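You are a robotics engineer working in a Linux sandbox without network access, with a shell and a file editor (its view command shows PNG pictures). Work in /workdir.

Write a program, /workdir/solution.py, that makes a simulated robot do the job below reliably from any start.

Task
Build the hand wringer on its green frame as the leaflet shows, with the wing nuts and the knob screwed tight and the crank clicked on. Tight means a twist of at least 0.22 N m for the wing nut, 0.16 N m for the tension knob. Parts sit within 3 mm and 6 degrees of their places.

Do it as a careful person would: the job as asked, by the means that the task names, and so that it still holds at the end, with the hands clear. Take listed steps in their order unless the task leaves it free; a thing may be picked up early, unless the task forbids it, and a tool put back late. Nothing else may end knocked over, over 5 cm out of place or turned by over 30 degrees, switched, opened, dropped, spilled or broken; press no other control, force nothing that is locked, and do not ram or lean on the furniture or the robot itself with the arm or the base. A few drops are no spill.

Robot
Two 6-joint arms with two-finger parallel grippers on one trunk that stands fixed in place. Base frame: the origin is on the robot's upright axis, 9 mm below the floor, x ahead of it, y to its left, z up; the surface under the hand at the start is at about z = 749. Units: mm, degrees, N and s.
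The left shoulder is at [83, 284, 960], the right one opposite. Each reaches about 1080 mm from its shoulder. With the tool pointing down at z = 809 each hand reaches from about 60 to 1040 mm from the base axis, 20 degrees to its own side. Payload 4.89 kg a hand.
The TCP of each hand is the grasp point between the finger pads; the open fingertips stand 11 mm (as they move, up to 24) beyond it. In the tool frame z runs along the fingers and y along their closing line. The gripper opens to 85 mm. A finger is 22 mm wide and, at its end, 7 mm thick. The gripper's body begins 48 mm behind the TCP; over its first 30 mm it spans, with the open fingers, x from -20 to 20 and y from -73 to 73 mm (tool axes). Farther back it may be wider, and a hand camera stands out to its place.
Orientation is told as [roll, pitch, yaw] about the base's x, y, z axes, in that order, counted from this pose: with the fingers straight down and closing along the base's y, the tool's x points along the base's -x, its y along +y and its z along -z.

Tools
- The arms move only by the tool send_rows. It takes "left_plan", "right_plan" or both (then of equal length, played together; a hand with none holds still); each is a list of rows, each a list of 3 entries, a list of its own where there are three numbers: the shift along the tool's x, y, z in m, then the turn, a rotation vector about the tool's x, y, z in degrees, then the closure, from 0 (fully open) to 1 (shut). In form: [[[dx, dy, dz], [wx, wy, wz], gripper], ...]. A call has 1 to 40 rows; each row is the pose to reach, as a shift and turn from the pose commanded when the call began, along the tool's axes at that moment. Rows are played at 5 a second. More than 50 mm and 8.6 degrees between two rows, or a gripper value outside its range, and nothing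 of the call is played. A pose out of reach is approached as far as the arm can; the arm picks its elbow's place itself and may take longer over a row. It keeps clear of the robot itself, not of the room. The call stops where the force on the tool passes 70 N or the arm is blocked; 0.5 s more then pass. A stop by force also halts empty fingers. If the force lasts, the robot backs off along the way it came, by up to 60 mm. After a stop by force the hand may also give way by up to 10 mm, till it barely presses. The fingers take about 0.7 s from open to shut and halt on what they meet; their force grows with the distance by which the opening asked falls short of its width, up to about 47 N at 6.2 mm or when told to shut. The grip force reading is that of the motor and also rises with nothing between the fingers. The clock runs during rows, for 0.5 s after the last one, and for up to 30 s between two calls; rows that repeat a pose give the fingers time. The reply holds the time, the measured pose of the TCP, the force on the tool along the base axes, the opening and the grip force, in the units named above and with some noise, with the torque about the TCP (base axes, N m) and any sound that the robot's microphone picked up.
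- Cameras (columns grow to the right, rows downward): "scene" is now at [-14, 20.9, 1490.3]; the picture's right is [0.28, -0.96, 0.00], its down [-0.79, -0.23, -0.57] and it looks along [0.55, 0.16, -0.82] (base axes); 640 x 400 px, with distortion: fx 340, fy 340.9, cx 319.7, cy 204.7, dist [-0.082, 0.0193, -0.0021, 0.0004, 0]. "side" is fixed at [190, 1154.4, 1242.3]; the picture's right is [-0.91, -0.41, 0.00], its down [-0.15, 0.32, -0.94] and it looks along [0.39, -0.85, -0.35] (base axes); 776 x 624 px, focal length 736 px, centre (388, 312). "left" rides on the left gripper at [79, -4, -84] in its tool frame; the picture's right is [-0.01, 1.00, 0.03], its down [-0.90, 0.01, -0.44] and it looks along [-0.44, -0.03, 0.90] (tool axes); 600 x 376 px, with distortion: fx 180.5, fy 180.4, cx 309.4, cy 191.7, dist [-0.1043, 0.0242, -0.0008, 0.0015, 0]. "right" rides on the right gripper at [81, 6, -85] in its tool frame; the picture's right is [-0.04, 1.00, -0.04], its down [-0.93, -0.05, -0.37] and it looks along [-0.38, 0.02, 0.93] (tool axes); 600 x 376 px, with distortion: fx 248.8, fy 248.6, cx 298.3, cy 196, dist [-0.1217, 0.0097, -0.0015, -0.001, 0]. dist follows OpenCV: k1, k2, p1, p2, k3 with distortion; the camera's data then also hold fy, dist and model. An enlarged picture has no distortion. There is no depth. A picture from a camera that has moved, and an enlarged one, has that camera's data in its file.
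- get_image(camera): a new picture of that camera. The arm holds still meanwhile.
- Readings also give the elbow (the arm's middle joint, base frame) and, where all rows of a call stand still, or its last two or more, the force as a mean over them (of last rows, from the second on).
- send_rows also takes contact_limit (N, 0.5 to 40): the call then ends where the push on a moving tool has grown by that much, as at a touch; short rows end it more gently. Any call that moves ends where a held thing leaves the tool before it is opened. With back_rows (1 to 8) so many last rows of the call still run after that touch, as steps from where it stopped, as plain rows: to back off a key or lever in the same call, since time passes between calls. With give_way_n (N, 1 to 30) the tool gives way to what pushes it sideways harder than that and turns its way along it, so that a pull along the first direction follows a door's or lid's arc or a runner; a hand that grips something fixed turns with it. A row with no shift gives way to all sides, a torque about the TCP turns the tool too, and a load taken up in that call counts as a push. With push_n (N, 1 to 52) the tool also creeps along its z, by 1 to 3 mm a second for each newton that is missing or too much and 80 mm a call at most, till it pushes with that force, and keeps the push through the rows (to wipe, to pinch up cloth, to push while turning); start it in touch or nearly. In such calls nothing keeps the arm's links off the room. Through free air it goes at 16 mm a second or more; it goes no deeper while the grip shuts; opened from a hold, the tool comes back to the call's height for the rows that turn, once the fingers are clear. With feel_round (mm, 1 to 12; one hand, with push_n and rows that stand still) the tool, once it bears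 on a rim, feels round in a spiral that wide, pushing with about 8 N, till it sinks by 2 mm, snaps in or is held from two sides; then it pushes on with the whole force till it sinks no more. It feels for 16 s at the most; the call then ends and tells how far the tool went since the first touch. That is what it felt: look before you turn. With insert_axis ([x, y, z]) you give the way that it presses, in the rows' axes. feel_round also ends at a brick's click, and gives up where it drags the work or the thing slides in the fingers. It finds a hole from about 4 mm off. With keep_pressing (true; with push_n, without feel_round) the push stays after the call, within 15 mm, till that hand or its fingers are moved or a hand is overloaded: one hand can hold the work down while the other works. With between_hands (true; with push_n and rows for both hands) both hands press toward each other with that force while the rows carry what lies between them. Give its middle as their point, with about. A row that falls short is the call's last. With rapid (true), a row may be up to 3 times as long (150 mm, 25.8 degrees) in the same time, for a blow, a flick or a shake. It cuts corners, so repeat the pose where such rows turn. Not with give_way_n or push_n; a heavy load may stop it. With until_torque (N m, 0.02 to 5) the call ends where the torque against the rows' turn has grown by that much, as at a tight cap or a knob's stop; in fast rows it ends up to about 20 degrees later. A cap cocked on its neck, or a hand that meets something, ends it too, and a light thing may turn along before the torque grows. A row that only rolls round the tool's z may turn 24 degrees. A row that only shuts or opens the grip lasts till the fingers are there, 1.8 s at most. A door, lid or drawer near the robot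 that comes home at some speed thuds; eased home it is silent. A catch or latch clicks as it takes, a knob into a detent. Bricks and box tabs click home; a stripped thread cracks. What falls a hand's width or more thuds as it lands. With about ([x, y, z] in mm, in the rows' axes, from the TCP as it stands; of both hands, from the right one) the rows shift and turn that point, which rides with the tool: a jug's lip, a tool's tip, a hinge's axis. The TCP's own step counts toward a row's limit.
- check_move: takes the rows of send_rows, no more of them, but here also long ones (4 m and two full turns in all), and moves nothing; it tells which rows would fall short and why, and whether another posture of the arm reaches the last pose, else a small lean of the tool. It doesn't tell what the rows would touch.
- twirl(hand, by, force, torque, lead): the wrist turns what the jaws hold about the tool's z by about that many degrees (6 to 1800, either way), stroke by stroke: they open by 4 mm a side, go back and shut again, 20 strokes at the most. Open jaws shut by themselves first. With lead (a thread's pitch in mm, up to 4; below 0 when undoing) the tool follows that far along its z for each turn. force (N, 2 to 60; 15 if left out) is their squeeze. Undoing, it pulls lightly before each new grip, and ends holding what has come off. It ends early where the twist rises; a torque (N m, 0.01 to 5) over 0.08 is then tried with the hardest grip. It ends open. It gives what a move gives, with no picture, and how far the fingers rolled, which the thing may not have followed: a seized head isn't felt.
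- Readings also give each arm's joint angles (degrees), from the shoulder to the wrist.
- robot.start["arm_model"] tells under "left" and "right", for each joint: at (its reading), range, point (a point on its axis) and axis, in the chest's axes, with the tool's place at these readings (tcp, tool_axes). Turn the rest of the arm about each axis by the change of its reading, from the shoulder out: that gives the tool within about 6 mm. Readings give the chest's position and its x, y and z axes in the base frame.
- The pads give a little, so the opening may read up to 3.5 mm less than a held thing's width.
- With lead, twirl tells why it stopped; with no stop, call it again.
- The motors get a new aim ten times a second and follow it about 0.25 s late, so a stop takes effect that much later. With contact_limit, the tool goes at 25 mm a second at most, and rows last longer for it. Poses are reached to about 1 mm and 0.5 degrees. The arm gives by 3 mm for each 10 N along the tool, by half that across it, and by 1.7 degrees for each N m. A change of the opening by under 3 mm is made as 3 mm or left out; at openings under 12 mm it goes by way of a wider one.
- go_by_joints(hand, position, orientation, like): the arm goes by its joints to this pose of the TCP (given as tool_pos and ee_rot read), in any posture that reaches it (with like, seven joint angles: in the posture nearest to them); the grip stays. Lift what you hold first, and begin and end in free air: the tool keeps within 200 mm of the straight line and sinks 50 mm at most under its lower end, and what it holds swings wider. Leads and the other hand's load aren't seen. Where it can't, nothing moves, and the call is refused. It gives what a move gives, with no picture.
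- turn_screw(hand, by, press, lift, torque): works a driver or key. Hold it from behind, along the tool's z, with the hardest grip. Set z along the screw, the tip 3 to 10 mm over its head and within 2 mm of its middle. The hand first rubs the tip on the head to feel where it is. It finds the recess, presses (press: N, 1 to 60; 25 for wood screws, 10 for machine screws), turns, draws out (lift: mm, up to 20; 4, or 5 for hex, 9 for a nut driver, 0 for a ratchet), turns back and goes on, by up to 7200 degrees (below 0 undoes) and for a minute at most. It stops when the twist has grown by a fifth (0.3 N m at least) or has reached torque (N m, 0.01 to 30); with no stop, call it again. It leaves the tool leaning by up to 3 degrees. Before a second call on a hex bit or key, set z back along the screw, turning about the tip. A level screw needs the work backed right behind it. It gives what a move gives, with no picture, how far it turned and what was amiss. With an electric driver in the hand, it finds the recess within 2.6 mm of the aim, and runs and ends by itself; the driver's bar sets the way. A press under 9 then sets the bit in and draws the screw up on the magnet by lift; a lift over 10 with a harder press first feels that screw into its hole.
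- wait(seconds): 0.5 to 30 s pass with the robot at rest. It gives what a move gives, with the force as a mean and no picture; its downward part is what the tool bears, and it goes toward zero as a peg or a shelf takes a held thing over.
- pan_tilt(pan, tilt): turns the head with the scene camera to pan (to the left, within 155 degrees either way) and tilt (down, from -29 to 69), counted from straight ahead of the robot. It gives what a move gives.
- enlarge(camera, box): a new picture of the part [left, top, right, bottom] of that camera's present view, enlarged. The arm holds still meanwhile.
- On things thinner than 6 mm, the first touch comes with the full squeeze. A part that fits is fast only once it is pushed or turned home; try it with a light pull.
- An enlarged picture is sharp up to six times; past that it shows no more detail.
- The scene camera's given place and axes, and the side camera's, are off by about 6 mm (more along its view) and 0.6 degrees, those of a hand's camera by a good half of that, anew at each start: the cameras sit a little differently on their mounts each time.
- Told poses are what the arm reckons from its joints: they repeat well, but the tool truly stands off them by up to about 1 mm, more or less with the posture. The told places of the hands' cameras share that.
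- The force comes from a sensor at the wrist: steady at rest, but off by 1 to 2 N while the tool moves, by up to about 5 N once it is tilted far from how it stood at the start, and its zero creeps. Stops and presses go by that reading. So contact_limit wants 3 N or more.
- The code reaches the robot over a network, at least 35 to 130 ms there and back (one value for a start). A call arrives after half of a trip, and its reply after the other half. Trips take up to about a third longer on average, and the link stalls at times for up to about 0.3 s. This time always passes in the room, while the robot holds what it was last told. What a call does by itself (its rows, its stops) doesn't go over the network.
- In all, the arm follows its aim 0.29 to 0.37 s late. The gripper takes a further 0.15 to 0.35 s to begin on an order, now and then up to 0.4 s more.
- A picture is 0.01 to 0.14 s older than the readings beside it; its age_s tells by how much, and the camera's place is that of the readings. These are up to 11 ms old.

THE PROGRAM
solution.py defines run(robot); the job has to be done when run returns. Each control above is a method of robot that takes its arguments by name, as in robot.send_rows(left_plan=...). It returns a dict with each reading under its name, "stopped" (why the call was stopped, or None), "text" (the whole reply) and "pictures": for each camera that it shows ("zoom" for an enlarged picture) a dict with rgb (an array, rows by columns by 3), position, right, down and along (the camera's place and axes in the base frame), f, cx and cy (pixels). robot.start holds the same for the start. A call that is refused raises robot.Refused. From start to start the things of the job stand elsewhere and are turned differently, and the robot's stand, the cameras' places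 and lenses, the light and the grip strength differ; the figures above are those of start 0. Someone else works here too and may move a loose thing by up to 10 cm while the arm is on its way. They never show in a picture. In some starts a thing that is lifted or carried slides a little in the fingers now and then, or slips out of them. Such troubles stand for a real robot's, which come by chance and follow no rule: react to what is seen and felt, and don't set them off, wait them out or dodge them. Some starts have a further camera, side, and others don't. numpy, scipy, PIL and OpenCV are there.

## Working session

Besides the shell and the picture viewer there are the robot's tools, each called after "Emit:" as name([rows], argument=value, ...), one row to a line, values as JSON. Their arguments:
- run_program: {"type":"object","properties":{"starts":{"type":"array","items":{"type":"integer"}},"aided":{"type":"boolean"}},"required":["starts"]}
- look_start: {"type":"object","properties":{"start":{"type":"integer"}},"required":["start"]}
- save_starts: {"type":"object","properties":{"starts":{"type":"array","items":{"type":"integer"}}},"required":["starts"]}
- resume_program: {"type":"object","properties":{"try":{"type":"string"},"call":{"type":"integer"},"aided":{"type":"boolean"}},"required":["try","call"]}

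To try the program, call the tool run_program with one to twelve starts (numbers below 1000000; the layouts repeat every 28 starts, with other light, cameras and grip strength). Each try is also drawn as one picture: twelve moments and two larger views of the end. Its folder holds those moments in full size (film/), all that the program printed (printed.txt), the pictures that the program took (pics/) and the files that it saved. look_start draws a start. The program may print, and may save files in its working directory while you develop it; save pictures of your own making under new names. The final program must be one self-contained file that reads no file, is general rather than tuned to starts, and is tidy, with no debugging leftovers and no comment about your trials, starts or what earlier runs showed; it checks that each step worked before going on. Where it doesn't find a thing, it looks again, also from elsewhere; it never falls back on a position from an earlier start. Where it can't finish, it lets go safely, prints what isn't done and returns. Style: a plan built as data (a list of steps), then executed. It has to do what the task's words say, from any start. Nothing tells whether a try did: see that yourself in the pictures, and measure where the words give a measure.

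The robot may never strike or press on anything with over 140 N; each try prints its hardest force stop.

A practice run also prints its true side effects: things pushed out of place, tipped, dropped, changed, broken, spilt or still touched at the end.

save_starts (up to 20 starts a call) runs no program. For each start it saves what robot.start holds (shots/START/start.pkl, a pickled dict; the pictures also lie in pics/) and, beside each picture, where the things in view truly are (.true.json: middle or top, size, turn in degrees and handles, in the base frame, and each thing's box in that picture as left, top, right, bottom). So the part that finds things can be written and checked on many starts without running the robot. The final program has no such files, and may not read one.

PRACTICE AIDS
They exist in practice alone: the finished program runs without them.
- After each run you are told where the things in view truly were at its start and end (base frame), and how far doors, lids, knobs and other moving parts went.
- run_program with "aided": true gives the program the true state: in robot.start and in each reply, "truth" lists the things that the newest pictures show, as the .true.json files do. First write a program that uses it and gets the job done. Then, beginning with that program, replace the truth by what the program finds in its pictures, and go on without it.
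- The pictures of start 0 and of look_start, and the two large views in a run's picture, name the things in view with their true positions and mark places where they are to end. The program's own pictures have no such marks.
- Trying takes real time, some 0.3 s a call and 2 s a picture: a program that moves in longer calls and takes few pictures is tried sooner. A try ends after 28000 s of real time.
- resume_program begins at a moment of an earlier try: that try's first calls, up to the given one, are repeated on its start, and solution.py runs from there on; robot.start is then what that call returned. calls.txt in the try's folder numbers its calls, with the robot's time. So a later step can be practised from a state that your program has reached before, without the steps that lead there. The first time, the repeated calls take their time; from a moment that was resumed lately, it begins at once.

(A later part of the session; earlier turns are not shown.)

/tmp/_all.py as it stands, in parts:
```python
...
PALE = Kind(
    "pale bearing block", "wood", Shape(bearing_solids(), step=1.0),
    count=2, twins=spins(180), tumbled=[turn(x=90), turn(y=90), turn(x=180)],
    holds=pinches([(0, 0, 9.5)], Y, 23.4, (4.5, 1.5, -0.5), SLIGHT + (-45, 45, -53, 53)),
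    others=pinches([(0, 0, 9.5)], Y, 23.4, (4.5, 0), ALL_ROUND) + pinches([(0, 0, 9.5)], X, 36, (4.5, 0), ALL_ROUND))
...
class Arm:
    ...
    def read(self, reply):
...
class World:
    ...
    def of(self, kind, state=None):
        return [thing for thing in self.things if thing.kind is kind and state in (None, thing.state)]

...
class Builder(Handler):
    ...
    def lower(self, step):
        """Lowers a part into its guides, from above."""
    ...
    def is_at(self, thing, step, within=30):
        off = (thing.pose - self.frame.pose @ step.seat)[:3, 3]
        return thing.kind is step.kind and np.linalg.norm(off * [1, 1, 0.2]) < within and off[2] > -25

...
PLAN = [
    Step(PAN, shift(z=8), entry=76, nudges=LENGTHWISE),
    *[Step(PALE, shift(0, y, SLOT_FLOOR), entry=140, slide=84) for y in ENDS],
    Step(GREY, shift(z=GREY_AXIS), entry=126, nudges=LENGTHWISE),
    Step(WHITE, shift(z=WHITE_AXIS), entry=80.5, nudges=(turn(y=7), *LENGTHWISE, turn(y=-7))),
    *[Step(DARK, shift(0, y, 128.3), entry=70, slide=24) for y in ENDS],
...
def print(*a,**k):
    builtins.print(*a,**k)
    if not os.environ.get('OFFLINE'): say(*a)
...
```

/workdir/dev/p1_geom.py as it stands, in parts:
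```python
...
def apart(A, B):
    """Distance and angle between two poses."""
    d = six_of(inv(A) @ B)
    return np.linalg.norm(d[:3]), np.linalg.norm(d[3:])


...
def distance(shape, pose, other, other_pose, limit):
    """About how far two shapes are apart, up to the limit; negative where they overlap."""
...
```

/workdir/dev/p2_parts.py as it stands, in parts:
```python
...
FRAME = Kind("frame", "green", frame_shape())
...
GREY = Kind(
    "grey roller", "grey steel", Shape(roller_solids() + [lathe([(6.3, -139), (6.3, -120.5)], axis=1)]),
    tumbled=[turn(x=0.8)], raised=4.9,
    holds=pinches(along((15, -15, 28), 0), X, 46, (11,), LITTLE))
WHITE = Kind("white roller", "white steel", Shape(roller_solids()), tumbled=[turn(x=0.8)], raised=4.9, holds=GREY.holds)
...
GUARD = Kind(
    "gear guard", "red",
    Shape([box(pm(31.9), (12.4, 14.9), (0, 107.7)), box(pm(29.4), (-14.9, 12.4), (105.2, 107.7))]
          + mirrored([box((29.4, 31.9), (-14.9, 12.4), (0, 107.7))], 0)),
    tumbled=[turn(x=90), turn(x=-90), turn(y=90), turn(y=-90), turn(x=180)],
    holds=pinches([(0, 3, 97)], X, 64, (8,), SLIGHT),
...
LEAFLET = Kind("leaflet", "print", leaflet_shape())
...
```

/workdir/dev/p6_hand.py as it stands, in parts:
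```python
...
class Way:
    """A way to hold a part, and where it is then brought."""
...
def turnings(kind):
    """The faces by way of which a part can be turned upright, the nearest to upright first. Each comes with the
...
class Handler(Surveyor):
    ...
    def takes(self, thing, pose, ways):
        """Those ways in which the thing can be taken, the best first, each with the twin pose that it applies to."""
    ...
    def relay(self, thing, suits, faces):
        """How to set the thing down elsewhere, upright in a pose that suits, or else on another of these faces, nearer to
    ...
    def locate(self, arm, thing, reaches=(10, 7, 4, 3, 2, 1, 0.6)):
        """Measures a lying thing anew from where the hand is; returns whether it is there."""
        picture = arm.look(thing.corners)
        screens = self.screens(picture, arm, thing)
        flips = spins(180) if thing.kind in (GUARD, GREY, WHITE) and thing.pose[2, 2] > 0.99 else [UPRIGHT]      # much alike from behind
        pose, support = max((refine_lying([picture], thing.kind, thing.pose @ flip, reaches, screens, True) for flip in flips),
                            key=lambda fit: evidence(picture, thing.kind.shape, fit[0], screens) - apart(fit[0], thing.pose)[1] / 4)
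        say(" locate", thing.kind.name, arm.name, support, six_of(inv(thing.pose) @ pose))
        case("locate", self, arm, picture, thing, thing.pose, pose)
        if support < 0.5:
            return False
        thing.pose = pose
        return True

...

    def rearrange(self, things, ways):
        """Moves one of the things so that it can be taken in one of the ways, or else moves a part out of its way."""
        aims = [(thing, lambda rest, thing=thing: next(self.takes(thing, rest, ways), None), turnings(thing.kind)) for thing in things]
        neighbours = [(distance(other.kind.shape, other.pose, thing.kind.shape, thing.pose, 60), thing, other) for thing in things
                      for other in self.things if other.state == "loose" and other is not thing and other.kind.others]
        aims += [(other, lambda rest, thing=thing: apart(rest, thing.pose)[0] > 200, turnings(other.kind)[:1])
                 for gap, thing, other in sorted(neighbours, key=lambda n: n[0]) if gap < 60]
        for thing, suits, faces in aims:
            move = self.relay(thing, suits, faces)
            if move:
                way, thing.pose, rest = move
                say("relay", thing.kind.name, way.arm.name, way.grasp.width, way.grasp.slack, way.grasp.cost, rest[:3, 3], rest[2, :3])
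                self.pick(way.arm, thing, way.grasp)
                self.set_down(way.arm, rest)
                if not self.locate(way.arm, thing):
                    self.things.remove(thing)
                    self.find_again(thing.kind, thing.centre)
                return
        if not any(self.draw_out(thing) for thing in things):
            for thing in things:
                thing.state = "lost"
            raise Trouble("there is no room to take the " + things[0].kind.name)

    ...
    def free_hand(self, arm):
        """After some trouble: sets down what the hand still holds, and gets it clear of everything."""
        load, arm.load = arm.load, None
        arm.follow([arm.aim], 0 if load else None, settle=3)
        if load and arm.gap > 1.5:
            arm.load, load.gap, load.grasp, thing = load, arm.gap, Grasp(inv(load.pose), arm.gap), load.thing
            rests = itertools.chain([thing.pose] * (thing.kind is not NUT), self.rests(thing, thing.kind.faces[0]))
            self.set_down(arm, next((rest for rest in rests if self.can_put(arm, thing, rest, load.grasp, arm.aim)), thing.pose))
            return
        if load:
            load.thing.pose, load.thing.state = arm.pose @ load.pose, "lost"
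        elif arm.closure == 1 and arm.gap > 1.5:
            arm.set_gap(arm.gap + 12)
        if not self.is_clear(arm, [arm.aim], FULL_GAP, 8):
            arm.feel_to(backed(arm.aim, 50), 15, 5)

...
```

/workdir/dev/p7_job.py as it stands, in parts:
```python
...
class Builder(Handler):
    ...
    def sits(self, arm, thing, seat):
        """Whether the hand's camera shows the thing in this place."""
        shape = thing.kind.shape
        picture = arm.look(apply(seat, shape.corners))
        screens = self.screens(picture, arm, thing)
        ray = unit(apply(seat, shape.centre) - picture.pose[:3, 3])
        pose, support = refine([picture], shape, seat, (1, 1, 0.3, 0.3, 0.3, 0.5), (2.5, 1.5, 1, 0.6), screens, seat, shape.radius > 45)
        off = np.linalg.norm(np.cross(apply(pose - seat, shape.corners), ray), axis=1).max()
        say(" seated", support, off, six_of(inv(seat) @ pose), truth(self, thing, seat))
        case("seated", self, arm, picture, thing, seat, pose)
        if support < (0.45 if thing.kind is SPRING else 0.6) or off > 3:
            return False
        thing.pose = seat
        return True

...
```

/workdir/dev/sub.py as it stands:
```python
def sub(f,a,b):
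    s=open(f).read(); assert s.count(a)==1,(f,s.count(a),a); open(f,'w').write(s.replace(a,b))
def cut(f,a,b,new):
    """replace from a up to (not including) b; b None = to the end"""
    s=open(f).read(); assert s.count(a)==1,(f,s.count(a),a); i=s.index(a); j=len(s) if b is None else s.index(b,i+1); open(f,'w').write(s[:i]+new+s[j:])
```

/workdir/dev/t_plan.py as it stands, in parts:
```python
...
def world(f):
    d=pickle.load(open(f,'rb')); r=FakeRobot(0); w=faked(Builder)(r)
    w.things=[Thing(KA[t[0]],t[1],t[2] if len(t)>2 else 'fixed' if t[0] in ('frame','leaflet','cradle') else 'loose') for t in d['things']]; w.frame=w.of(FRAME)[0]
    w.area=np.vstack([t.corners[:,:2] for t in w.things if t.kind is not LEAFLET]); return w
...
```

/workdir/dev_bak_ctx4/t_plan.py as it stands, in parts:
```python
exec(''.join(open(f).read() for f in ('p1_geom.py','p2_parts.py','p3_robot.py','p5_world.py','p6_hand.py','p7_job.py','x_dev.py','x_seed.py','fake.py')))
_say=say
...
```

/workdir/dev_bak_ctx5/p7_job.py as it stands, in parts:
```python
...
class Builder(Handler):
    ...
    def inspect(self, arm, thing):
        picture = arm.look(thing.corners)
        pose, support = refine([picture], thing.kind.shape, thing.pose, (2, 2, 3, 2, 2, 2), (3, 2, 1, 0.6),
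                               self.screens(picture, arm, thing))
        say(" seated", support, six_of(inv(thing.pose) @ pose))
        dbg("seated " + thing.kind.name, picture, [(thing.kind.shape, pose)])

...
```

```bash
cd /workdir/dev; cat p2_parts.py
```

```text
# ---------------------------------------------------------------- the gripper

X, Y, Z = np.eye(3)
FULL_GAP = 85.0


def fingertip(gap):
    """How far the fingertips stand beyond the TCP at this opening."""
    return math.sqrt(57.5 ** 2 - (37 - (FULL_GAP - gap) / 2) ** 2) - 33


def slab(half, outline):
    return np.array([(x, y, z) for y, z in outline for x in pm(half)], float)


@functools.lru_cache(None)
def gripper(gap, whole=True):
    """The gripper in the tool's axes, at an opening of whole millimetres; if whole, with its wrist and camera."""
    y, t = gap / 2, fingertip(gap)
    swing = math.asin(37 / 57.5) - math.asin((37 - (FULL_GAP - gap) / 2) / 57.5)
    ky = 30.6 + 31.5 * math.cos(swing) + 3.75 * math.sin(swing)
    kz = -83.5 + 31.5 * math.sin(swing) - 3.75 * math.cos(swing)
    finger = [box(pm(11), (y, y + 7), (t - 37.5, t)),
              slab(7.5, [(y + 7, t - 4), (y + 12.5, t - 6), (y + 13, t - 38), (y + 7, t - 38)]),
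              slab(13.5, [(y + 7, t - 42), (y + 28, t - 44), (y + 31, t - 49), (ky + 6, kz), (ky, kz - 6), (ky - 6, kz)]),
              slab(19.5, [(y + 2, t - 43), (y + 8, t - 38), (y + 14, t - 44), (19, -82), (8, -77)]),
              slab(7, [(25, -90), (ky, kz - 6), (ky, kz + 6), (25, -78)])]
    body = [np.vstack([box(pm(17), pm(24), (-60,)), lathe([(39, -100), (39, -145)], sides=12)]), box(pm(17), pm(20), (-60, -48)),
            lathe([(41, -145), (41, -200)], sides=12), box((-55, -30), pm(25), (-130, -85)),
            apply(shift(86, 0, -94) @ turn(y=-25), box(pm(19), pm(21), pm(17))), box((35, 80), pm(8), (-130, -98))]
    return Shape(mirrored(finger, 1) + (body if whole else body[:1]), step=5.0)


PADS = Shape(mirrored([box((9.4, 9.5), (45.3, 50.7), (-25, 10.1))], 1),      # the open pads' grey sides and far edges
             [(box(pm(9.5), (side * 42.4,), (-25, 10.1))[[0, 1, 3, 1]], -side * Y) for side in (1, -1)], step=1.5)


@dataclass(eq=False)
class Grasp:
    pose: np.ndarray      # of the tool, in the part's axes
    width: float
    cost: float = 0.0
    slack: float = 13.0   # how much wider the fingers open

    @property
    def opening(self):
        return min(FULL_GAP, self.width + self.slack)

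    def narrow(self):
        return replace(self, slack=7.0)


ALL_ROUND = tuple(range(-180, 180, 15))


def pinches(points, closing, width, beyond, tilts=(0,), approach=-Z):
    """Grasps that close through one of the points and whose fingertips reach so far beyond it; the tool is
    tilted about the closing line, and either way round. Earlier points and depths are the better ones."""
    found = []
    for (i, point), (j, depth), tilt in itertools.product(enumerate(points), enumerate(beyond), tilts):
        z = turn(*closing * tilt)[:3, :3] @ approach
        T = shift(*(point + z * (depth - fingertip(width))))
        T[:3, :3] = np.c_[np.cross(closing, z), closing, z]
        found += [Grasp(T @ turn(z=spin), width, 0.5 * i + j + abs(tilt) / 15) for spin in (0, 180)]
    return found


def along(ys, z):
    return [(0, y, z) for y in ys]


# ---------------------------------------------------------------- the wringer
# The frame's axes: x across it, y along the rollers toward the gears, z up from the table under its middle.

POST_Y, POST_TOP, SLOT_FLOOR, STUD_TOP = 105.0, 198.0, 58.0, 226.3
GREY_AXIS, WHITE_AXIS, BRIDGE_TOP, BOSS_TOP, BAR_TOP = 82.0, 127.5, 210.0, 218.0, 191.0
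STUDS = ((-26.0, POST_Y), (26.0, -POST_Y))


def rim(radius, at, axis=2, side=1):
    return lathe([(radius, 0)], at, axis, 16), side * np.eye(3)[axis]


def peg(radius, bottom, top, x=0.0, y=0.0, chamfer=1.2):
    return lathe([(radius, bottom), (radius, top - chamfer), (radius - chamfer, top)], (x, y, 0), sides=16)


def frame_shape():
    post = np.vstack([box((10.5, 36), (100, 110), (SLOT_FLOOR, POST_TOP - 5)), box((13.5, 36), (101.5, 108.5), (POST_TOP,))])
    solids = mirrored([post, box((30.2, 83.8), (73.2, 99.8), (73, 80)), peg(3.5, 80, 91.3, 60, 82)], 0, 1)
    solids += mirrored([box(pm(36), (100, 110), (8, SLOT_FLOOR)), box(pm(19.8), (88, 91), (8, 12))], 1)
    solids += mirrored([box((28, 31), pm(59.8), (8, 12)), box((32.8, 36.6), (110, 149), (50, 60)),
                        box((24, 32.8), (110, 117), (50, 59))], 0)
    solids += [box(pm(44.6), (-121.8, 150.5), (0, 8)), box(pm(36.6), (110, 149), (8, 50)),
               box(pm(36.6), (149, 152.3), (50, 60.5))]
    for x, y in STUDS:
        solids += [peg(4, POST_TOP, STUD_TOP, x, y, 1.0), peg(3.85, POST_TOP, 208.3, -x, y)]
    return Shape(solids, step=3.0)


def bearing_solids():
    horn = np.vstack([box((10.3, 18), (5.7, 11.7), (14,)), box((11.8, 18), (7.1, 11.7), (23,))])
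    return [box(pm(10), pm(5.7), (0, 14))] + mirrored([box(pm(18), (5.7, 11.7), (0, 14))], 1) + mirrored([horn], 0, 1)


def roller_solids():
    return [lathe([(21, -91.5), (23, -89.5), (23, 89.5), (21, 91.5)], axis=1, sides=32),
            lathe([(9.9, -120.5), (9.9, 120.5)], axis=1), lathe([(25.8, 120.5), (25.8, 132.5)], axis=1)]


def pan_outline(inset, z):
    corner = np.array([(19.9, 79.9, z)]) + (6 - inset) * np.array([X, unit(X + Y), Y])
    return np.vstack([corner, corner[::-1] * [-1, 1, 1], corner * [-1, -1, 1], corner[::-1] * [1, -1, 1]])


def nut_solids():
    outline = ((6, 1.8), (11.5, 1.8), (19.8, 12), (19.8, 21.3), (12.8, 21.3), (6, 10))
    return [lathe([(9, 0), (9, 11)])] + mirrored([np.array([(x, y, z) for x, z in outline for y in pm(1.8)])], 0)


def knob_solids():
    head = lathe([(10.2, 44.6), (19.1, 48.4), (19.1, 59), (17.6, 60.5)], sides=36)
    lobes = 1 + 0.04 * np.cos(6 * np.arctan2(head[:, 1:2], head[:, :1])) * [1, 1, 0]
    return [head * lobes, lathe([(4, 0), (4.9, 1), (4.9, 44.6)], sides=16)]


def leaflet_shape():
    lean = turn(y=30)
    cells = [box((0,), (y, y + 134.4), (z, z + 87))[[0, 1, 3, 2]] for y in (-201.6, -67.2, 67.2) for z in (8, 95, 182)]
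    return Shape([apply(lean, box((0, 2), pm(210), (0, 297)))], [(apply(lean, cell), -lean[:3, 0]) for cell in cells], step=6.0)


def spins(step, height=0.0):
    """Turns about z in these steps; with a height, also those of a part of that height turned upside down."""
    flips = [UPRIGHT] + [shift(z=height) @ turn(y=180)] * bool(height)
    return [flip @ turn(z=angle) for flip in flips for angle in range(0, 360, step)]


UPRIGHT = np.eye(4)


@dataclass(eq=False)
class Kind:
    name: str
    paints: str                   # of its solids, in order; the last one is for all the rest
    shape: Shape
    hollow: Shape = None          # its shape with the inner walls, where only these tell which way up it lies
    count: int = 1
    twins: tuple = (UPRIGHT,)     # turns that leave it the same
    faces: tuple = (UPRIGHT,)     # turns from its own axes to the ways in which it lies; it is set down on the first
    tumbled: tuple = ()           # further ways in which it may come to lie
    toppling: tuple = ()          # leans from which it topples onto the first face
    holds: tuple = ()             # grasps with which it is fitted
    others: tuple = ()            # further grasps, to move it or to turn it over on the table
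    raised: float = 0.0           # how far above the table it is kept
    round: bool = False           # whether its turn about its own z is of no account
    wrench: Grasp = None          # the grasp with which it is screwed down
    pitch: float = 0.0

    def __post_init__(self):
        self.faces = [self.resting(face, self.raised) for face in self.faces]
        self.tumbled = [self.resting(face, 0) for face in self.tumbled]
        self.toppling = [self.resting(face, 0) for face in self.toppling]

    def resting(self, face, height):
        x, y, _ = apply(face, self.shape.centre)
        return shift(-x, -y, height - apply(face, self.shape.corners)[:, 2].min()) @ face


LITTLE = (0, -15, 15)
SLIGHT = LITTLE + (-30, 30)
HALFWAY = (-45, 45, -37, 37, -53, 53)

FRAME = Kind("frame", "green", frame_shape())
UPPER_FRAME = Shape([solid for solid in FRAME.shape.solids if solid[:, 2].max() > 15], step=6.0)
PAN = Kind(
    "drip pan", "steel", Shape([np.vstack([pan_outline(0, 0), pan_outline(0, 21.7)])], [(pan_outline(2, 21.7), Z)]),
    hollow=Shape([box(pm(23.9), pm(83.9), (0, 2))] + mirrored([box((23.9, 25.9), pm(82), (0, 21.7))], 0)
                 + mirrored([box(pm(22), (83.9, 85.9), (0, 21.7))], 1)),
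    twins=spins(180), tumbled=[turn(x=180), turn(x=90), turn(y=90)],
    holds=pinches(along((22, 10, 35), 15), X, 52, (6,), LITTLE),
    others=pinches(along((0, 45), 15), X, 52, (6,), SLIGHT) + pinches(along((66,), 11), X, 52, (6, 1.5), ALL_ROUND)
    + pinches(along((0, 35), 7), X, 52, (6,), SLIGHT, Z)
    + pinches([(-14, y, 11) for y in (0, 70)], Z, 21.7, (6,), (0,) + HALFWAY, X))
PALE = Kind(
    "pale bearing block", "wood", Shape(bearing_solids(), step=1.0),
    count=2, twins=spins(180), tumbled=[turn(x=90), turn(y=90), turn(x=180)],
    holds=pinches([(0, 0, 9.5)], Y, 23.4, (4.5, 1.5, -0.5), SLIGHT + (-45, 45, -53, 53)),
    others=pinches([(0, 0, 9.5)], Y, 23.4, (4.5, 0), ALL_ROUND) + pinches([(0, 0, 9.5)], X, 36, (4.5, 0), ALL_ROUND))
DARK = Kind(
    "dark bearing block", "brown",
    Shape([solid * [1, 1, -1] + [0, 0, 23] for solid in bearing_solids()] + [peg(5.2, 23, 34, chamfer=2)], step=1.0),
    count=2, twins=spins(180), tumbled=[turn(x=90), turn(y=90), turn(x=126), turn(y=143.4)],
    holds=pinches([(0, 0, 17)], Y, 23.4, (4,), SLIGHT),
    others=pinches([(0, 0, 16)], Y, 23.4, (5, 0), ALL_ROUND) + pinches([(0, 0, 16)], X, 36, (5, 0), ALL_ROUND))
SPRING = Kind(
    "coil spring", "wire", Shape([lathe([(9.2, 0.5), (9.2, 27)])], [rim(6.8, (0, 0, 27)), rim(6.8, (0, 0, 0.5), side=-1)], step=1.0),
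    count=2, twins=spins(30, 27.5), tumbled=[turn(x=90)], round=True,
    holds=pinches([(0, 0, 17)], Y, 18.4, (5,), SLIGHT),
    others=pinches([(0, 0, 16)], Y, 18.4, (5, 0, -1.5), ALL_ROUND))
GREY = Kind(
    "grey roller", "grey steel", Shape(roller_solids() + [lathe([(6.3, -139), (6.3, -120.5)], axis=1)]),
    tumbled=[turn(x=0.8)], raised=4.9,
    holds=pinches(along((15, -15, 28), 0), X, 46, (11,), LITTLE))
WHITE = Kind("white roller", "white steel", Shape(roller_solids()), tumbled=[turn(x=0.8)], raised=4.9, holds=GREY.holds)
BAR = Kind(
    "pressure bar", "brown", Shape([box(pm(15), pm(98.4), (0, 12))] + mirrored([box(pm(9.7), (98.4, 115.2), (0, 12))], 1)),
    twins=spins(180, 12), tumbled=[turn(y=90)], toppling=[turn(y=40)],
    holds=pinches(along((0, 20, 40), 7), X, 30, (4.5, 2), LITTLE),
    others=pinches(along((60, 80), 7), X, 30, (4.5, 0), SLIGHT) + pinches([(-8, y, 6) for y in (0, 60)], Z, 12, (4,), (0,), X))
GUARD = Kind(
    "gear guard", "red",
    Shape([box(pm(31.9), (12.4, 14.9), (0, 107.7)), box(pm(29.4), (-14.9, 12.4), (105.2, 107.7))]
          + mirrored([box((29.4, 31.9), (-14.9, 12.4), (0, 107.7))], 0)),
    tumbled=[turn(x=90), turn(x=-90), turn(y=90), turn(y=-90), turn(x=180)],
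    holds=pinches([(0, 3, 97)], X, 64, (8,), SLIGHT),
    others=pinches([(0, 0, 95), (0, 0, 80)], X, 64, (8, 4), ALL_ROUND) + pinches([(-22, 0, 99), (22, 0, 99)], Y, 29.8, (8,), ALL_ROUND))
BRIDGE = Kind(
    "top bridge", "green",
    Shape([box(pm(13.9), pm(93.6), (0, 12)), lathe([(13, 12), (13, 20)])] + mirrored([box(pm(35.9), (93.6, 116.4), (0, 12))], 1),
          [rim(4.75, (x, y, 12)) for x in pm(26) for y in pm(POST_Y)] + [rim(6.6, (0, 0, 20))]),
    twins=spins(180), tumbled=[turn(x=175.6), turn(x=90), turn(y=90)], toppling=[turn(y=40)],
    holds=pinches(along((0, 20, 40), 7), X, 28, (4.5, 2), LITTLE),
    others=pinches(along((60, 75), 7), X, 28, (4.5, 0), SLIGHT) + pinches(along((101,), 6), X, 72, (4, -4.5), ALL_ROUND)
    + pinches(along((25, 60), 5), X, 28, (4.5,), LITTLE, Z) + pinches([(-6, y, 6) for y in pm(30)], Z, 12, (8,), (0,), X))
NUT = Kind(
    "wing nut", "brass", Shape(nut_solids(), [rim(3.9, (0, 0, 0), side=-1), rim(3.9, (0, 0, 11))], step=1.0),
    count=2, twins=spins(180), faces=[UPRIGHT] + [turn(x=90) @ turn(z=roll) for roll in (0, -21, 21)],
    tumbled=[turn(x=125)], toppling=[turn(x=36)], round=True,
    holds=pinches([(0, 0, 10.5)], X, 39.8, (1.3, -0.2, -1.9, -3.5), (0,) + HALFWAY),
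    others=pinches([(0, 0, 15)], X, 39.8, (2.2, 1), (-118, 118)) + pinches([(0, 0, 19)], X, 39.8, (7,), (-90, 90)),
    wrench=pinches([(0, 0, 16.5)], X, 39.8, (8,))[0], pitch=1.25)
KNOB = Kind(
    "tension knob", "black steel", Shape(knob_solids(), step=1.0),
    twins=spins(60), faces=[turn(x=90) @ turn(z=90), turn(x=90)], tumbled=[turn(x=72), turn(x=180)], round=True,
    holds=[grasp for grasp in pinches([(0, 0, 55)], Y, 38.9, (8,), HALFWAY) if grasp.pose[2, 0] < 0],      # its shaft in view
    others=pinches([(0, 0, 55)], Y, 38.9, (8, -4), ALL_ROUND) + pinches([(0, 0, 30), (0, 0, 15)], Y, 9.8, (4,), ALL_ROUND)
    + pinches([(0, 12, 53.5)], Z, 14, (4,), SLIGHT, -Y),
    wrench=pinches([(0, 0, 55)], Y, 38.9, (12,))[0], pitch=1.5)
BOARD = Kind(
    "feed board", "wood", Shape([box(pm(26), pm(97), (0, 12))], [rim(4.25, (0, y, 12)) for y in pm(82)]),
    count=2, twins=spins(180), tumbled=[turn(y=90)], toppling=[turn(y=40)],
    holds=[grasp for depth, tilts in ((4.5, (0,)), (2.5, pm(15)), (0, pm(30)), (-1.5, pm(37)))
           for grasp in pinches(along((0, 25, -25, 50, -50), 7), X, 52, (depth,), tilts)],
    others=pinches(along((75,), 7), X, 52, (4.5, 0), SLIGHT) + pinches([(-16, y, 6) for y in (0, *pm(60))], Z, 12, (8,), (0,), X))
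CRANK = Kind(
    "crank", "red red wood",
    Shape([lathe([(12.8, -23.5), (12.8, 0)], axis=1), box((0, 65.5), (-21.8, -12.2), pm(4.8)),
           lathe([(8.8, -21.8), (13, -32), (13, -76), (9, -82)], (58, 0, 0), axis=1)],
          [(box(pm(5.85), (0,), pm(5.85))[[0, 1, 3, 2]], Y)], step=1.5),
    tumbled=[turn(y=180)],
    holds=[g for side in (-Z, Z) for g in pinches([(58, -45, 0), (58, -62, 0)], X, 26, (10, 7, 5), SLIGHT, side)],
    others=[g for side in (-Z, Z) for g in pinches([(28, -17, 0)], Y, 9.8, (9, 4), SLIGHT, side)
            + pinches([(0, -12, 0)], Y, 23.5, (8, 4), SLIGHT, side)])
SQUARE = Shape([np.vstack([box(pm(5.5), (-17.3, 0), pm(5.5)), box(pm(4), (-18.8,), pm(4))]),      # the grey roller's end
                lathe([(9.9, 0), (9.9, 3.5)], axis=1)], step=0.7)
STAND = Kind(
    "wooden stand", "wood", Shape([box(pm(26), pm(26), (0, 3.3)), box(pm(20), pm(20), (3.3, 24))]),
    twins=spins(90), faces=[UPRIGHT, turn(x=180)])
CRADLE = Kind("cradle", "wood", Shape([box(pm(20), pm(49), (0, 5))] + mirrored([box(pm(72), (48, 62), (0, 8))], 1)))
LEAFLET = Kind("leaflet", "print", leaflet_shape())
FACING = (FRAME, LEAFLET)      # these face the robot
LOOSE = (GUARD, BRIDGE, CRANK, BOARD, BAR, GREY, WHITE, PAN, KNOB, STAND, DARK, NUT, PALE, SPRING)
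```

```bash
cd /workdir/dev; cat p3_robot.py; cat t_smoke.py; cat fake.py
```

```text
# ---------------------------------------------------------------- the arms and cameras

class Trouble(Exception):
    """Something did not go as it should; the step looks again and retries."""


DOWN = turn(y=180)
SCATTER = np.diag([0.3, 0.3, 0.3, 0.2, 0.2, 0.2]) ** 2


def upright_tool(x, y, z, yaw=0.0):
    return shift(x, y, z) @ turn(z=yaw) @ DOWN


def between(A, B, length=40.0, angle=7.5):
    """Poses in even steps from A (left out) to B."""
    d = six_of(inv(A) @ B)
    n = max(1, math.ceil(np.linalg.norm(d[:3]) / length), math.ceil(np.linalg.norm(d[3:]) / angle))
    return [A @ motion(d * k / n) for k in range(1, n + 1)]


def enlarged(robot, camera, view, points, margin):
    """An enlarged picture of the part of the view that holds the points."""
    near = np.atleast_2d(points)
    near = near[(near - view.pose[:3, 3]) @ view.pose[:3, 2] > 25]
    size = np.array([view.width, view.height], float)
    uv = np.clip(view.project(near), 0, size) if len(near) else np.array([[0, 0], size])
    pad = margin * view.scale(near.mean(0)) if len(near) else 0
    half = size / 2 * np.clip(((np.ptp(uv, axis=0) + 2 * pad) / size).max(), 1 / 6, 1)
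    if half[0] > 0.42 * size[0]:
        return robot.get_image(camera=camera)["pictures"][camera]
    middle = np.clip((uv.min(0) + uv.max(0)) / 2, half, size - half)
    return robot.enlarge(camera=camera, box=[int(v) for v in np.r_[middle - half, middle + half]])["pictures"]["zoom"]


class Arm:
    def __init__(self, robot, name):
        self.robot, self.name = robot, name
        self.side = 1 if name == "left" else -1
        model = robot.start["arm_model"][name]
        point, axis = np.array(model["point"]) + robot.start["chest position"], np.array(model["axis"])
        across, wrist = axis[1], point[6] + axis[6] * ((point[5] - point[6]) @ axis[6])
        self.shoulder = np.r_[point[0, :2], point[1, 2]]
        self.upper, self.fore, self.knuckle = (np.linalg.norm(np.cross(b - a, across)) for a, b in
                                               ((point[1], point[3]), (point[3], point[4]), (point[4], wrist)))
        self.offset = (wrist - point[0]) @ across
        self.hand = np.linalg.norm(np.array(model["tcp"]) + robot.start["chest position"] - wrist)
        self.sense = -np.sign(axis[6] @ (np.array(model["tcp"]) + robot.start["chest position"] - wrist))
        self.closure, self.load = 0.0, None
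        self.barred = []          # places beyond which the wrist did not get
        self.leeway = 0           # by how much it may go beyond what is easy for it
        self.read(robot.start)
        self.aim, self.doubt = self.pose, 0.05 * SCATTER
        self.view = Picture(robot.start["pictures"][name])
        self.told_mount = inv(self.pose) @ self.view.pose
        self.mount = self.told_mount.copy()

    def read(self, reply):
        self.pose = shift(*reply[self.name + "_tool_pos"])
        self.pose[:3, :3] = Rotation.from_euler("xyz", reply[self.name + "_ee_rot"], degrees=True).as_matrix() @ DOWN[:3, :3]
        self.gap = reply[self.name + "_finger_gap"]
        self.force = np.array(reply[self.name + "_contact_force"])
        self.torque = np.array(reply[self.name + "_wrist_torque"])
        self.spin = self.sense * reply[self.name + "_joint angles"][-1]
        self.reply = reply
        return reply

    def posture(self, tool):
        """For a pose of the tool: the arm's heading, the wrist's spin and points along the arm's last links,
        or None where the arm cannot take it with ease."""
        z = tool[:3, 2]
        wrist = tool[:3, 3] - self.hand * z
        span = wrist - self.shoulder
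        if math.hypot(*span[:2]) < abs(self.offset) + 60 or (wrist[0] < 230 - self.leeway and abs(wrist[1]) < 300) \
                or any(np.linalg.norm(wrist - point) < 45 - self.leeway for point in self.barred):
            return None
        course = math.atan2(span[1], span[0]) - math.asin(self.offset / math.hypot(*span[:2]))
        ahead = np.array([math.cos(course), math.sin(course), 0])
        across = np.array([-ahead[1], ahead[0], 0])
        if abs(z @ across) > 0.93 + self.leeway / 3000:
            return None
        link = unit(np.cross(z, across))
        knuckle = wrist - self.knuckle * link
        r, h = (knuckle - self.shoulder) @ ahead, knuckle[2] - self.shoulder[2]
        cosine = (r * r + h * h - self.upper ** 2 - self.fore ** 2) / (2 * self.upper * self.fore)
        if not -0.88 - self.leeway / 3000 < cosine < 0.975 + min(self.leeway, 45) / 3000:
            return None
        bend = math.acos(cosine)
        lean = math.atan2(r, h) - math.atan2(self.fore * math.sin(bend), self.upper + self.fore * cosine)
        pitch = math.degrees(lean + bend + math.atan2(link[2], link @ ahead))
        spin = math.degrees(math.atan2(-np.cross(link, tool[:3, 0]) @ -z, -link @ tool[:3, 0]))
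        if not -55 < pitch < 262:
            return None
        elbow = self.shoulder + self.upper * (math.sin(lean) * ahead + math.cos(lean) * Z)
        forearm = knuckle - self.offset * across
        outward = -np.sign(self.offset) * across
        links = ((wrist + 45 * z, wrist - 20 * z), (wrist, knuckle - 20 * link), (knuckle, forearm + 25 * outward), (forearm, elbow))
        links = np.vstack([np.linspace(a, b, 2 + int(np.linalg.norm(a - b) / 35)) for a, b in links])
        if np.linalg.norm(links[:, :2] - self.shoulder[:2] * [1, -1], axis=1).min() < 300 - self.leeway:
            return None
        return math.degrees(course), spin, links

    def reckon(self, aim, doubt=0.0, at_rest=True):
        """Rows count from the commanded pose, which is not told: it is tracked, and drawn toward the measured one."""
        step = inv(self.aim) @ aim
        carry = np.kron(np.eye(2), step[:3, :3].T)
        carry[:3, 3:] = step[:3, :3].T @ np.cross(np.radians(step[:3, 3]), np.eye(3))
        self.aim, self.doubt = aim, carry @ self.doubt @ carry.T + (doubt + 0.003) * SCATTER
        miss = six_of(inv(aim) @ self.pose)
        if np.linalg.norm(miss[:3]) > 12: say("  MISS", self.robot._n, miss, at_rest, self.force, self.reply[self.name + "_joint angles"])      # dev
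        if at_rest and np.linalg.norm(self.force[:2]) < 4 and abs(self.force[2]) < 9:
            if miss @ np.linalg.solve(self.doubt + SCATTER, miss) > 40:
                self.doubt += 20 * SCATTER
            gain = self.doubt @ np.linalg.inv(self.doubt + SCATTER)
            self.aim, self.doubt = aim @ motion(gain @ miss), self.doubt - gain @ self.doubt

    def halted(self, expected):
        """Whether the last call stopped early, as it might. Any other stop is trouble, and so is a load that is gone."""
        stopped = self.reply["stopped"] or ""
        if self.load and (self.gap < self.load.gap - 4 or "left the tool" in stopped):
            say("  SLIP", self.robot._n, stopped[:60], self.gap, self.load.gap, self.pose[:3, 3], self.pose[:3, 3] - self.load.thing.centre)      # dev
            raise Trouble("the %s slipped from the fingers" % self.load.thing.kind.name)
        if stopped and not expected:
            raise Trouble(stopped)
        return bool(stopped)

    def follow(self, poses, gap=None, settle=0, **stops):
        """Plays the poses, as rows; returns whether one of the stops ended them."""
        if gap is not None:
            self.closure = float(np.clip(1 - gap / FULL_GAP, 0, 1))
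        poses = list(poses) + [poses[-1]] * settle
        while poses:
            back, rows = inv(self.aim), []
            for pose in poses[:40]:
                d = six_of(back @ pose)
                if np.linalg.norm(d[3:]) > 165:
                    break
                rows.append([(d[:3] / 1000).tolist(), d[3:].tolist(), self.closure])
            if self.read(self.robot.send_rows(**{self.name + "_plan": rows}, **stops))["stopped"]:
                line = [T for a, b in zip([self.aim] + poses, poses[:len(rows)]) for T in between(a, b, 0.5, 0.5)]
                self.reckon(min(line, key=lambda T: sum(apart(T, self.pose))), 2)
            else:
                self.reckon(poses[len(rows) - 1], at_rest=len(rows) == len(poses))
            if self.halted(stops):
                return True
            if sum(apart(self.pose, poses[len(rows) - 1])) > 40:
                self.barred.append(self.pose[:3, 3] - self.hand * self.pose[:3, 2])
                self.reckon(self.pose, 2)
                raise Trouble("the %s arm fell short" % self.name)
            poses = poses[len(rows):]
            if poses:
                poses = between(self.aim, poses[0], 48, 8.4) + poses[1:]
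        return False

    def move(self, goal, length=40.0, angle=7.5, **options):
        return self.follow(between(self.aim, goal, length, angle), **options)

    def settle_at(self, goal):
        """Goes gently to a nearby pose, exactly if it is in free air."""
        for _ in range(3):
            if self.move(goal, 5, 2, settle=1, contact_limit=12) or apart(self.pose, goal)[0] < 0.7:
                break

    def feel_to(self, goal, limit=6.0, length=3.0):
        """Goes straight to the pose, slowly; returns whether the tool met something on the way."""
        return self.move(goal, length, 1.5, contact_limit=limit)

    def roll(self, angle, step=22.5, pitch=0.0, **stops):
        """Turns the tool about its own axis, along a thread of that pitch; returns whether a stop ended the turn."""
        count = max(1, math.ceil(abs(angle) / step))
        for turns in np.array_split(np.full(count, angle / count), math.ceil(count / 40)):
            before = self.spin
            rows = [[[0, 0, pitch * a / 360e3], [0, 0, a], self.closure] for a in turns.cumsum().tolist()]
            stopped = self.read(self.robot.send_rows(**{self.name + "_plan": rows}, **stops))["stopped"]
            done = before - self.spin if stopped else turns.sum()
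            self.reckon(self.aim @ shift(z=pitch * done / 360) @ turn(z=done), 2 if stopped else 0)
            if self.halted(stops):
                return True
        return False

    def retreat(self, length=50):
        """Draws the hand back along its fingers, as far as the arm goes with ease."""
        poses = between(self.aim, self.aim @ shift(z=-length), 15)
        self.follow(poses[:2] + list(itertools.takewhile(self.posture, poses[2:])), settle=1)

    def set_gap(self, gap):
        self.follow([self.aim], gap)

    def look(self, points, margin=12.0):
        self.view.pose = self.pose @ self.mount
        data = enlarged(self.robot, self.name, self.view, points, margin)
        tool = camera_pose(data) @ inv(self.told_mount)
        return Picture(data, tool @ self.mount, tool)

    def screen(self, picture):
        return gripper(round(min(max(self.gap, 0), FULL_GAP)), False), picture.tool
# offline smoke test of the survey code on a saved sweep
import sys; R=sys.argv[1]; sys.argv=['x']
exec(open('lib.py').read()); exec(open('fake.py').read())
d=pickle.load(open(R+'/sweep.pkl','rb')); w=Builder(FakeRobot(0))
w.things=[Thing(KA[n],p,s) for n,p,s in d['things'] if n in ('frame','leaflet')]; w.frame=w.of(FRAME)[0]; before=w.of(LEAFLET)[0].pose
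shots=[(pic(p),w.arms[0]) for p in d['pics'] if p['cam']!='scene']
w.place_leaflet(shots); print(apart(before,w.of(LEAFLET)[0].pose)); w.take_stock(shots); print([k.name for k in w.missing()])
t=w.of(NUT)[0]; w.things.remove(t); w.look_down=lambda *a: shots[-6:] if len(a)==3 else []
near=sorted(shots,key=lambda s:np.linalg.norm(s[0].project(t.centre)-[300,188]))
def trip(*a):
    for p,arm in near[:3]: arm.look=lambda *a: p; yield arm
w.round_trip=trip; inspected=lambda *a: None
print(w.find_again(NUT,t.centre),t.centre)
# offline stand-in: perfect motion, no pictures; used to test planning only
class FakeRobot:
    Refused=type('Refused',(Exception,),{})
    def __init__(s,n):
        s.start=pickle.load(open(f'/workdir/shots/{n}/start.pkl','rb')); s.state=dict(s.start); s.rows=0; s.calls=0; s.w=None; s._n=0
        s.T={}
        for a in ('left','right'):
            T=shift(*s.start[a+'_tool_pos']); T[:3,:3]=Rotation.from_euler('xyz',s.start[a+'_ee_rot'],degrees=True).as_matrix()@DOWN[:3,:3]; s.T[a]=T
    def send_rows(s,left_plan=None,right_plan=None,**k):
        s.calls+=1
        for a,rows in (('left',left_plan),('right',right_plan)):
            if not rows: continue
            assert len(rows)<=40
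            P=[np.eye(4)]+[motion(np.r_[np.array(r[0])*1000,r[1]]) for r in rows]
            for A,B in zip(P,P[1:]):
                d,an=apart(A,B); d6=six_of(inv(A)@B)
                assert d<=50.01 and (an<=8.6 or (d<.5 and an<=24 and np.linalg.norm(d6[3:5])<.3)),(d,an)
            s.rows+=len(rows); s.T[a]=s.T[a]@P[-1]
            s.state[a+'_tool_pos']=list(s.T[a][:3,3]); s.state[a+'_ee_rot']=list(Rotation.from_matrix((s.T[a]@inv(DOWN))[:3,:3]).as_euler('xyz',degrees=True))
            s.state[a+'_finger_gap']=max(85*(1-rows[-1][2]),getattr(s,'width',0))
        s.state['stopped']='touch' if k.get('contact_limit') and getattr(s,'touch',0) else None
        return dict(s.state)
    def wait(s,**k): return dict(s.state)
def faked(cls):
    class F(cls):
        def locate(s,arm,thing,*a): return True
        def pick(s,arm,thing,grasp): s.robot.width=grasp.width; super().pick(arm,thing,grasp)
        def measure_load(s,arm,also=()): return type('P',(),{'tool':np.eye(4)})
        def sight(s,arm,points): return s.frame.pose
        def sits(s,arm,thing,seat): thing.pose=seat; return True
        def stands(s,*a): return True
        def let_go(s,*a): s.robot.width=0; super().let_go(*a)
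        def set_down(s,arm,rest):
            t=arm.load.thing; super().set_down(arm,rest)
            if any(np.allclose(rest[2,:3],f[2,:3]) for f in t.kind.toppling): t.pose=shift(*rest[:2,3],s.table)@turn(z=heading(rest[:3,1])-90)@t.kind.faces[0]
        def draw_out(s,thing): s.drawn=thing; return super().draw_out(thing)
        def find_again(s,*a):
            t=getattr(s,'drawn',None); s.drawn=None
            if t and t not in s.things: t.state='loose'; t.pose=lifted(t.pose,-4); s.things.append(t); return True
            return False
        def press_on(s,step,thing):
            seat = s.frame.pose @ step.seat
            s.prod(thing, apply(seat, [(0, -31, 0)]), seat[:3, 1] * [1, 1, 0])
    return F
```

```bash
cd /workdir/dev; PYTHONPATH=. python3 - <<'E'
from sub import *
sub('p7_job.py','screens, seat, shape.radius > 45)','screens, seat, thing.kind in ROLLERS)')
sub('p2_parts.py','FACING = (FRAME, LEAFLET)','ROLLERS = (GREY, WHITE)\nFACING = (FRAME, LEAFLET)')
sub('p6_hand.py','thing.kind in (GUARD, GREY, WHITE)','thing.kind in (GUARD, *ROLLERS)')
sub('p6_hand.py','''    def rearrange(self, things, ways):''','''    def in_the_way(self, thing):
        """The fewest of the loose parts round the thing without which a hand would have room to take it."""
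        ways = [Way(0, arm, grasp) for arm in self.arms for grasp in (*thing.kind.holds, *thing.kind.others)]
        near = sorted((other for other in self.things if other.state == "loose" and other is not thing and other.kind.others),
                      key=lambda other: distance(other.kind.shape, other.pose, thing.kind.shape, thing.pose, 300))[:4]
        cleared = copy.copy(self)
        for group in (group for size in (1, 2, 3) for group in itertools.combinations(near, size)):
            cleared.things = [other for other in self.things if other not in group]
            if next(cleared.takes(thing, thing.pose, ways), None):
                return group
        return ()

    def rearrange(self, things, ways):''')
cut('p6_hand.py','''        aims = [(thing, lambda rest, thing=thing: next(self.takes''','''            move = self.relay(thing, suits, faces)''','''        def aims():
            for thing in things:
                yield thing, lambda rest: next(self.takes(thing, rest, ways), None), turnings(thing.kind)
            for thing in things:
                for other in self.in_the_way(thing):
                    yield other, lambda rest: apart(rest, thing.pose)[0] > 200 + other.kind.shape.radius, turnings(other.kind)[:1]
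        for thing, suits, faces in aims():
''')
sub('p6_hand.py','''load.grasp, arm.aim)), thing.pose))
            return''','''load.grasp, arm.aim)), thing.pose))
            if not self.inspect(thing):
                thing.state = "lost"
            return''')
E
cat sub.py; sed -n 1,25p p1_geom.py; grep -n "def rearrange" -A32 p6_hand.py; cat /tmp/d7.py; cat t_plan.py; ls ../runs/034_start212 | grep -v '^d[0-9]'; ls ../runs/034_start212/film
```

```text
def sub(f,a,b):
    s=open(f).read(); assert s.count(a)==1,(f,s.count(a),a); open(f,'w').write(s.replace(a,b))
def cut(f,a,b,new):
    """replace from a up to (not including) b; b None = to the end"""
    s=open(f).read(); assert s.count(a)==1,(f,s.count(a),a); i=s.index(a); j=len(s) if b is None else s.index(b,i+1); open(f,'w').write(s[:i]+new+s[j:])
import functools
import itertools
import math
from dataclasses import dataclass, replace

import cv2
import numpy as np
from scipy.optimize import least_squares
from scipy.spatial import ConvexHull, KDTree
from scipy.spatial.transform import Rotation


# ---------------------------------------------------------------- poses (4 x 4 matrices, mm and degrees)

def shift(x=0.0, y=0.0, z=0.0):
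    T = np.eye(4)
    T[:3, 3] = x, y, z
    return T


def turn(x=0.0, y=0.0, z=0.0):
    T = np.eye(4)
    T[:3, :3] = cv2.Rodrigues(np.radians(np.array([x, y, z], float)))[0]
    return T

300:    def rearrange(self, things, ways):
301-        """Moves one of the things so that it can be taken in one of the ways, or else moves a part out of its way."""
302-        def aims():
303-            for thing in things:
304-                yield thing, lambda rest: next(self.takes(thing, rest, ways), None), turnings(thing.kind)
305-            for thing in things:
306-                for other in self.in_the_way(thing):
307-                    yield other, lambda rest: apart(rest, thing.pose)[0] > 200 + other.kind.shape.radius, turnings(other.kind)[:1]
308-        for thing, suits, faces in aims():
309-            move = self.relay(thing, suits, faces)
310-            if move:
311-                way, thing.pose, rest = move
312-                say("relay", thing.kind.name, way.arm.name, way.grasp.width, way.grasp.slack, way.grasp.cost, rest[:3, 3], rest[2, :3])
313-                self.pick(way.arm, thing, way.grasp)
314-                self.set_down(way.arm, rest)
315-                if not self.locate(way.arm, thing):
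316-                    self.things.remove(thing)
317-                    self.find_again(thing.kind, thing.centre)
318-                return
319-        if not any(self.draw_out(thing) for thing in things):
320-            for thing in things:
321-                thing.state = "lost"
322-            raise Trouble("there is no room to take the " + things[0].kind.name)
323-
324-    def fetch(self, kind, ways):
325-        """Gets a part of this kind into a hand in one of the ways, and returns that way."""
326-        if not ways:
327-            raise Trouble("no hand gets to the place of the " + kind.name)
328-        for _ in range(5):
329-            if not self.of(kind, "loose") and not self.find_again(kind, self.frame.centre):
330-                raise Trouble("no %s is in sight" % kind.name)
331-            direct = [(thing, *take) for thing in self.of(kind, "loose") for take in itertools.islice(self.takes(thing, thing.pose, ways), 1)]
332-            if direct:
import sys; sys.argv=['x']
exec(open('t_plan.py').read().replace("__name__=='__main__'","False")); exec(open('why.py').read())
w=world('../runs/034_start210/state_17.pkl'); print(six_of(w.frame.pose))
t=w.of(PALE,'loose')[0]; print(six_of(inv(w.frame.pose)@t.pose))
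ways=w.ways_down(PLAN[2]); print([(x.arm.name,round(x.cost,1),x.release,np.round(lean_and_yaw(x.goal@x.grasp.pose)[0])) for x in ways])
why(w,t,[Way(0,w.arms[0],g) for g in PALE.holds+PALE.others])
# offline planning test: python3 t_plan.py sweep.pkl...
exec(open('/workdir/dev/lib.py').read()); exec(open('/workdir/dev/fake.py').read())
_say=say; LOG=[]
def say(*a):
    if a[0]=='==': LOG.append('%s:%s%.0f'%(a[1].split()[0][:5],a[2][0],a[3])+('@%d'%a[5] if len(a)>5 and a[5] else '')+('/%d'%a[4] if 'board' in a[1] else ''))
    if a[0]=='draw out': LOG.append('(DRAW%s%d,%.1f,%d)'%(a[2][0],a[3],a[4],a[5]))
    if a[0]=='relay': LOG.append('(R%s%s)'%(a[2][0],'' if a[7][2]>.99 else a[7].round(1)))
def dbg(*a): pass
Arm.look=lambda *a: None
World.screens=lambda *a: []
def refine(v,s,pose,*a): return pose,1
KA={k.name:k for k in globals().values() if isinstance(k,Kind)}
def world(f):
    d=pickle.load(open(f,'rb')); r=FakeRobot(0); w=faked(Builder)(r)
    w.things=[Thing(KA[t[0]],t[1],t[2] if len(t)>2 else 'fixed' if t[0] in ('frame','leaflet','cradle') else 'loose') for t in d['things']]; w.frame=w.of(FRAME)[0]
    w.area=np.vstack([t.corners[:,:2] for t in w.things if t.kind is not LEAFLET]); return w
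if __name__=='__main__':
  for f in sys.argv[1:]:
    w=world(f); LOG.clear(); t0=time.process_time()
    for step in PLAN:
        t=time.process_time()
        try:
            getattr(w,step.put)(step)
            if step.secure=='tighten':
                a,pa=w.way_over([t for t in w.of(step.kind,'fitted') if w.is_at(t,step)][0],w.arms); w.go(a,pa[0],53); w.go(a,pa[1]); LOG.append('T%s%.0f'%(a.name[0],np.linalg.norm(lean_and_yaw(pa[2])[0])))
            if step.secure and step.secure!='tighten': getattr(w,step.secure)(step,[t for t in w.of(step.kind,'fitted') if w.is_at(t,step)][0])
        except (Trouble,ValueError,IndexError) as e:
            LOG.append('FAIL[%s: %s]'%(step.kind.name,e))
            for a in w.arms: a.load=None
        t=time.process_time()-t
        if t>8: LOG.append('cpu%d'%t)
    _say(f.split('/')[-2],[k.name for k in w.missing()],' '.join(LOG),'|',round(time.process_time()-t0),w.robot.rows)
calls.txt
cases.pkl
film
film.png
inspect.pkl
log.txt
pics
printed.txt
solution.py
state_1.pkl
state_10.pkl
state_11.pkl
state_12.pkl
state_13.pkl
state_14.pkl
state_15.pkl
state_16.pkl
state_17.pkl
state_18.pkl
state_2.pkl
state_3.pkl
state_4.pkl
state_5.pkl
state_6.pkl
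state_7.pkl
state_8.pkl
state_9.pkl
state_cal.pkl
sweep.pkl
00_0s.png
01_50s.png
02_120s.png
03_203s.png
04_288s.png
05_442s.png
06_609s.png
07_881s.png
08_1032s.png
09_1281s.png
10_1501s.png
11_1817s.png
```

```bash
cd /workdir/dev; PYTHONPATH=. python3 - <<'E'
from sub import *
sub('p1_geom.py','import functools\n','import copy\nimport functools\n')
sub('p6_hand.py','''        ways = [Way(0, arm, grasp) for arm in self.arms for grasp in (*thing.kind.holds, *thing.kind.others)]
''','''        grasps = {grasp for _, setting, _ in turnings(thing.kind) for grasp in setting}
        ways = [Way(0, arm, grasp) for arm in self.arms for grasp in grasps]
''')
sub('p6_hand.py','for size in (1, 2, 3)','for size in range(4)')
E
cat > /tmp/d8.py <<'E'
import sys; sys.argv=['x']
exec(open('t_plan.py').read().replace("__name__=='__main__'","False"))
w=world('../runs/034_start210/state_17.pkl')
t=w.of(PALE,'loose')[0]; t0=time.time(); print([o.kind.name for o in w.in_the_way(t)],time.time()-t0)
for s in PLAN[1:3]:
    if not [x for x in w.of(PALE,'fitted') if w.is_at(x,s)]: w.lower(s)
print(LOG,time.time()-t0)
E
python3 /tmp/d8.py; grep -A8 "def refine(" p1_geom.py p4_see.py
```

```text
['gear guard'] 2.5092203617095947
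['(Rl)', '(Rl)', 'pale:l5@16'] 9.110656976699829
p1_geom.py:def refine(views, shape, pose, spread, reaches, screens=(), axes=None, shake=False):
p1_geom.py-    """The shape's pose fitted to the pictures, and the fit's support. The six spreads count about the shape's
p1_geom.py-    middle, along the given axes (those of the base if none are given)."""
p1_geom.py-    pivot = shift(*apply(pose, shape.centre))
p1_geom.py-    if axes is not None:
p1_geom.py-        pivot[:3, :3] = axes[:3, :3]
p1_geom.py-    rest = inv(pivot) @ pose
p1_geom.py-
p1_geom.py-    def place(x, picture):
```

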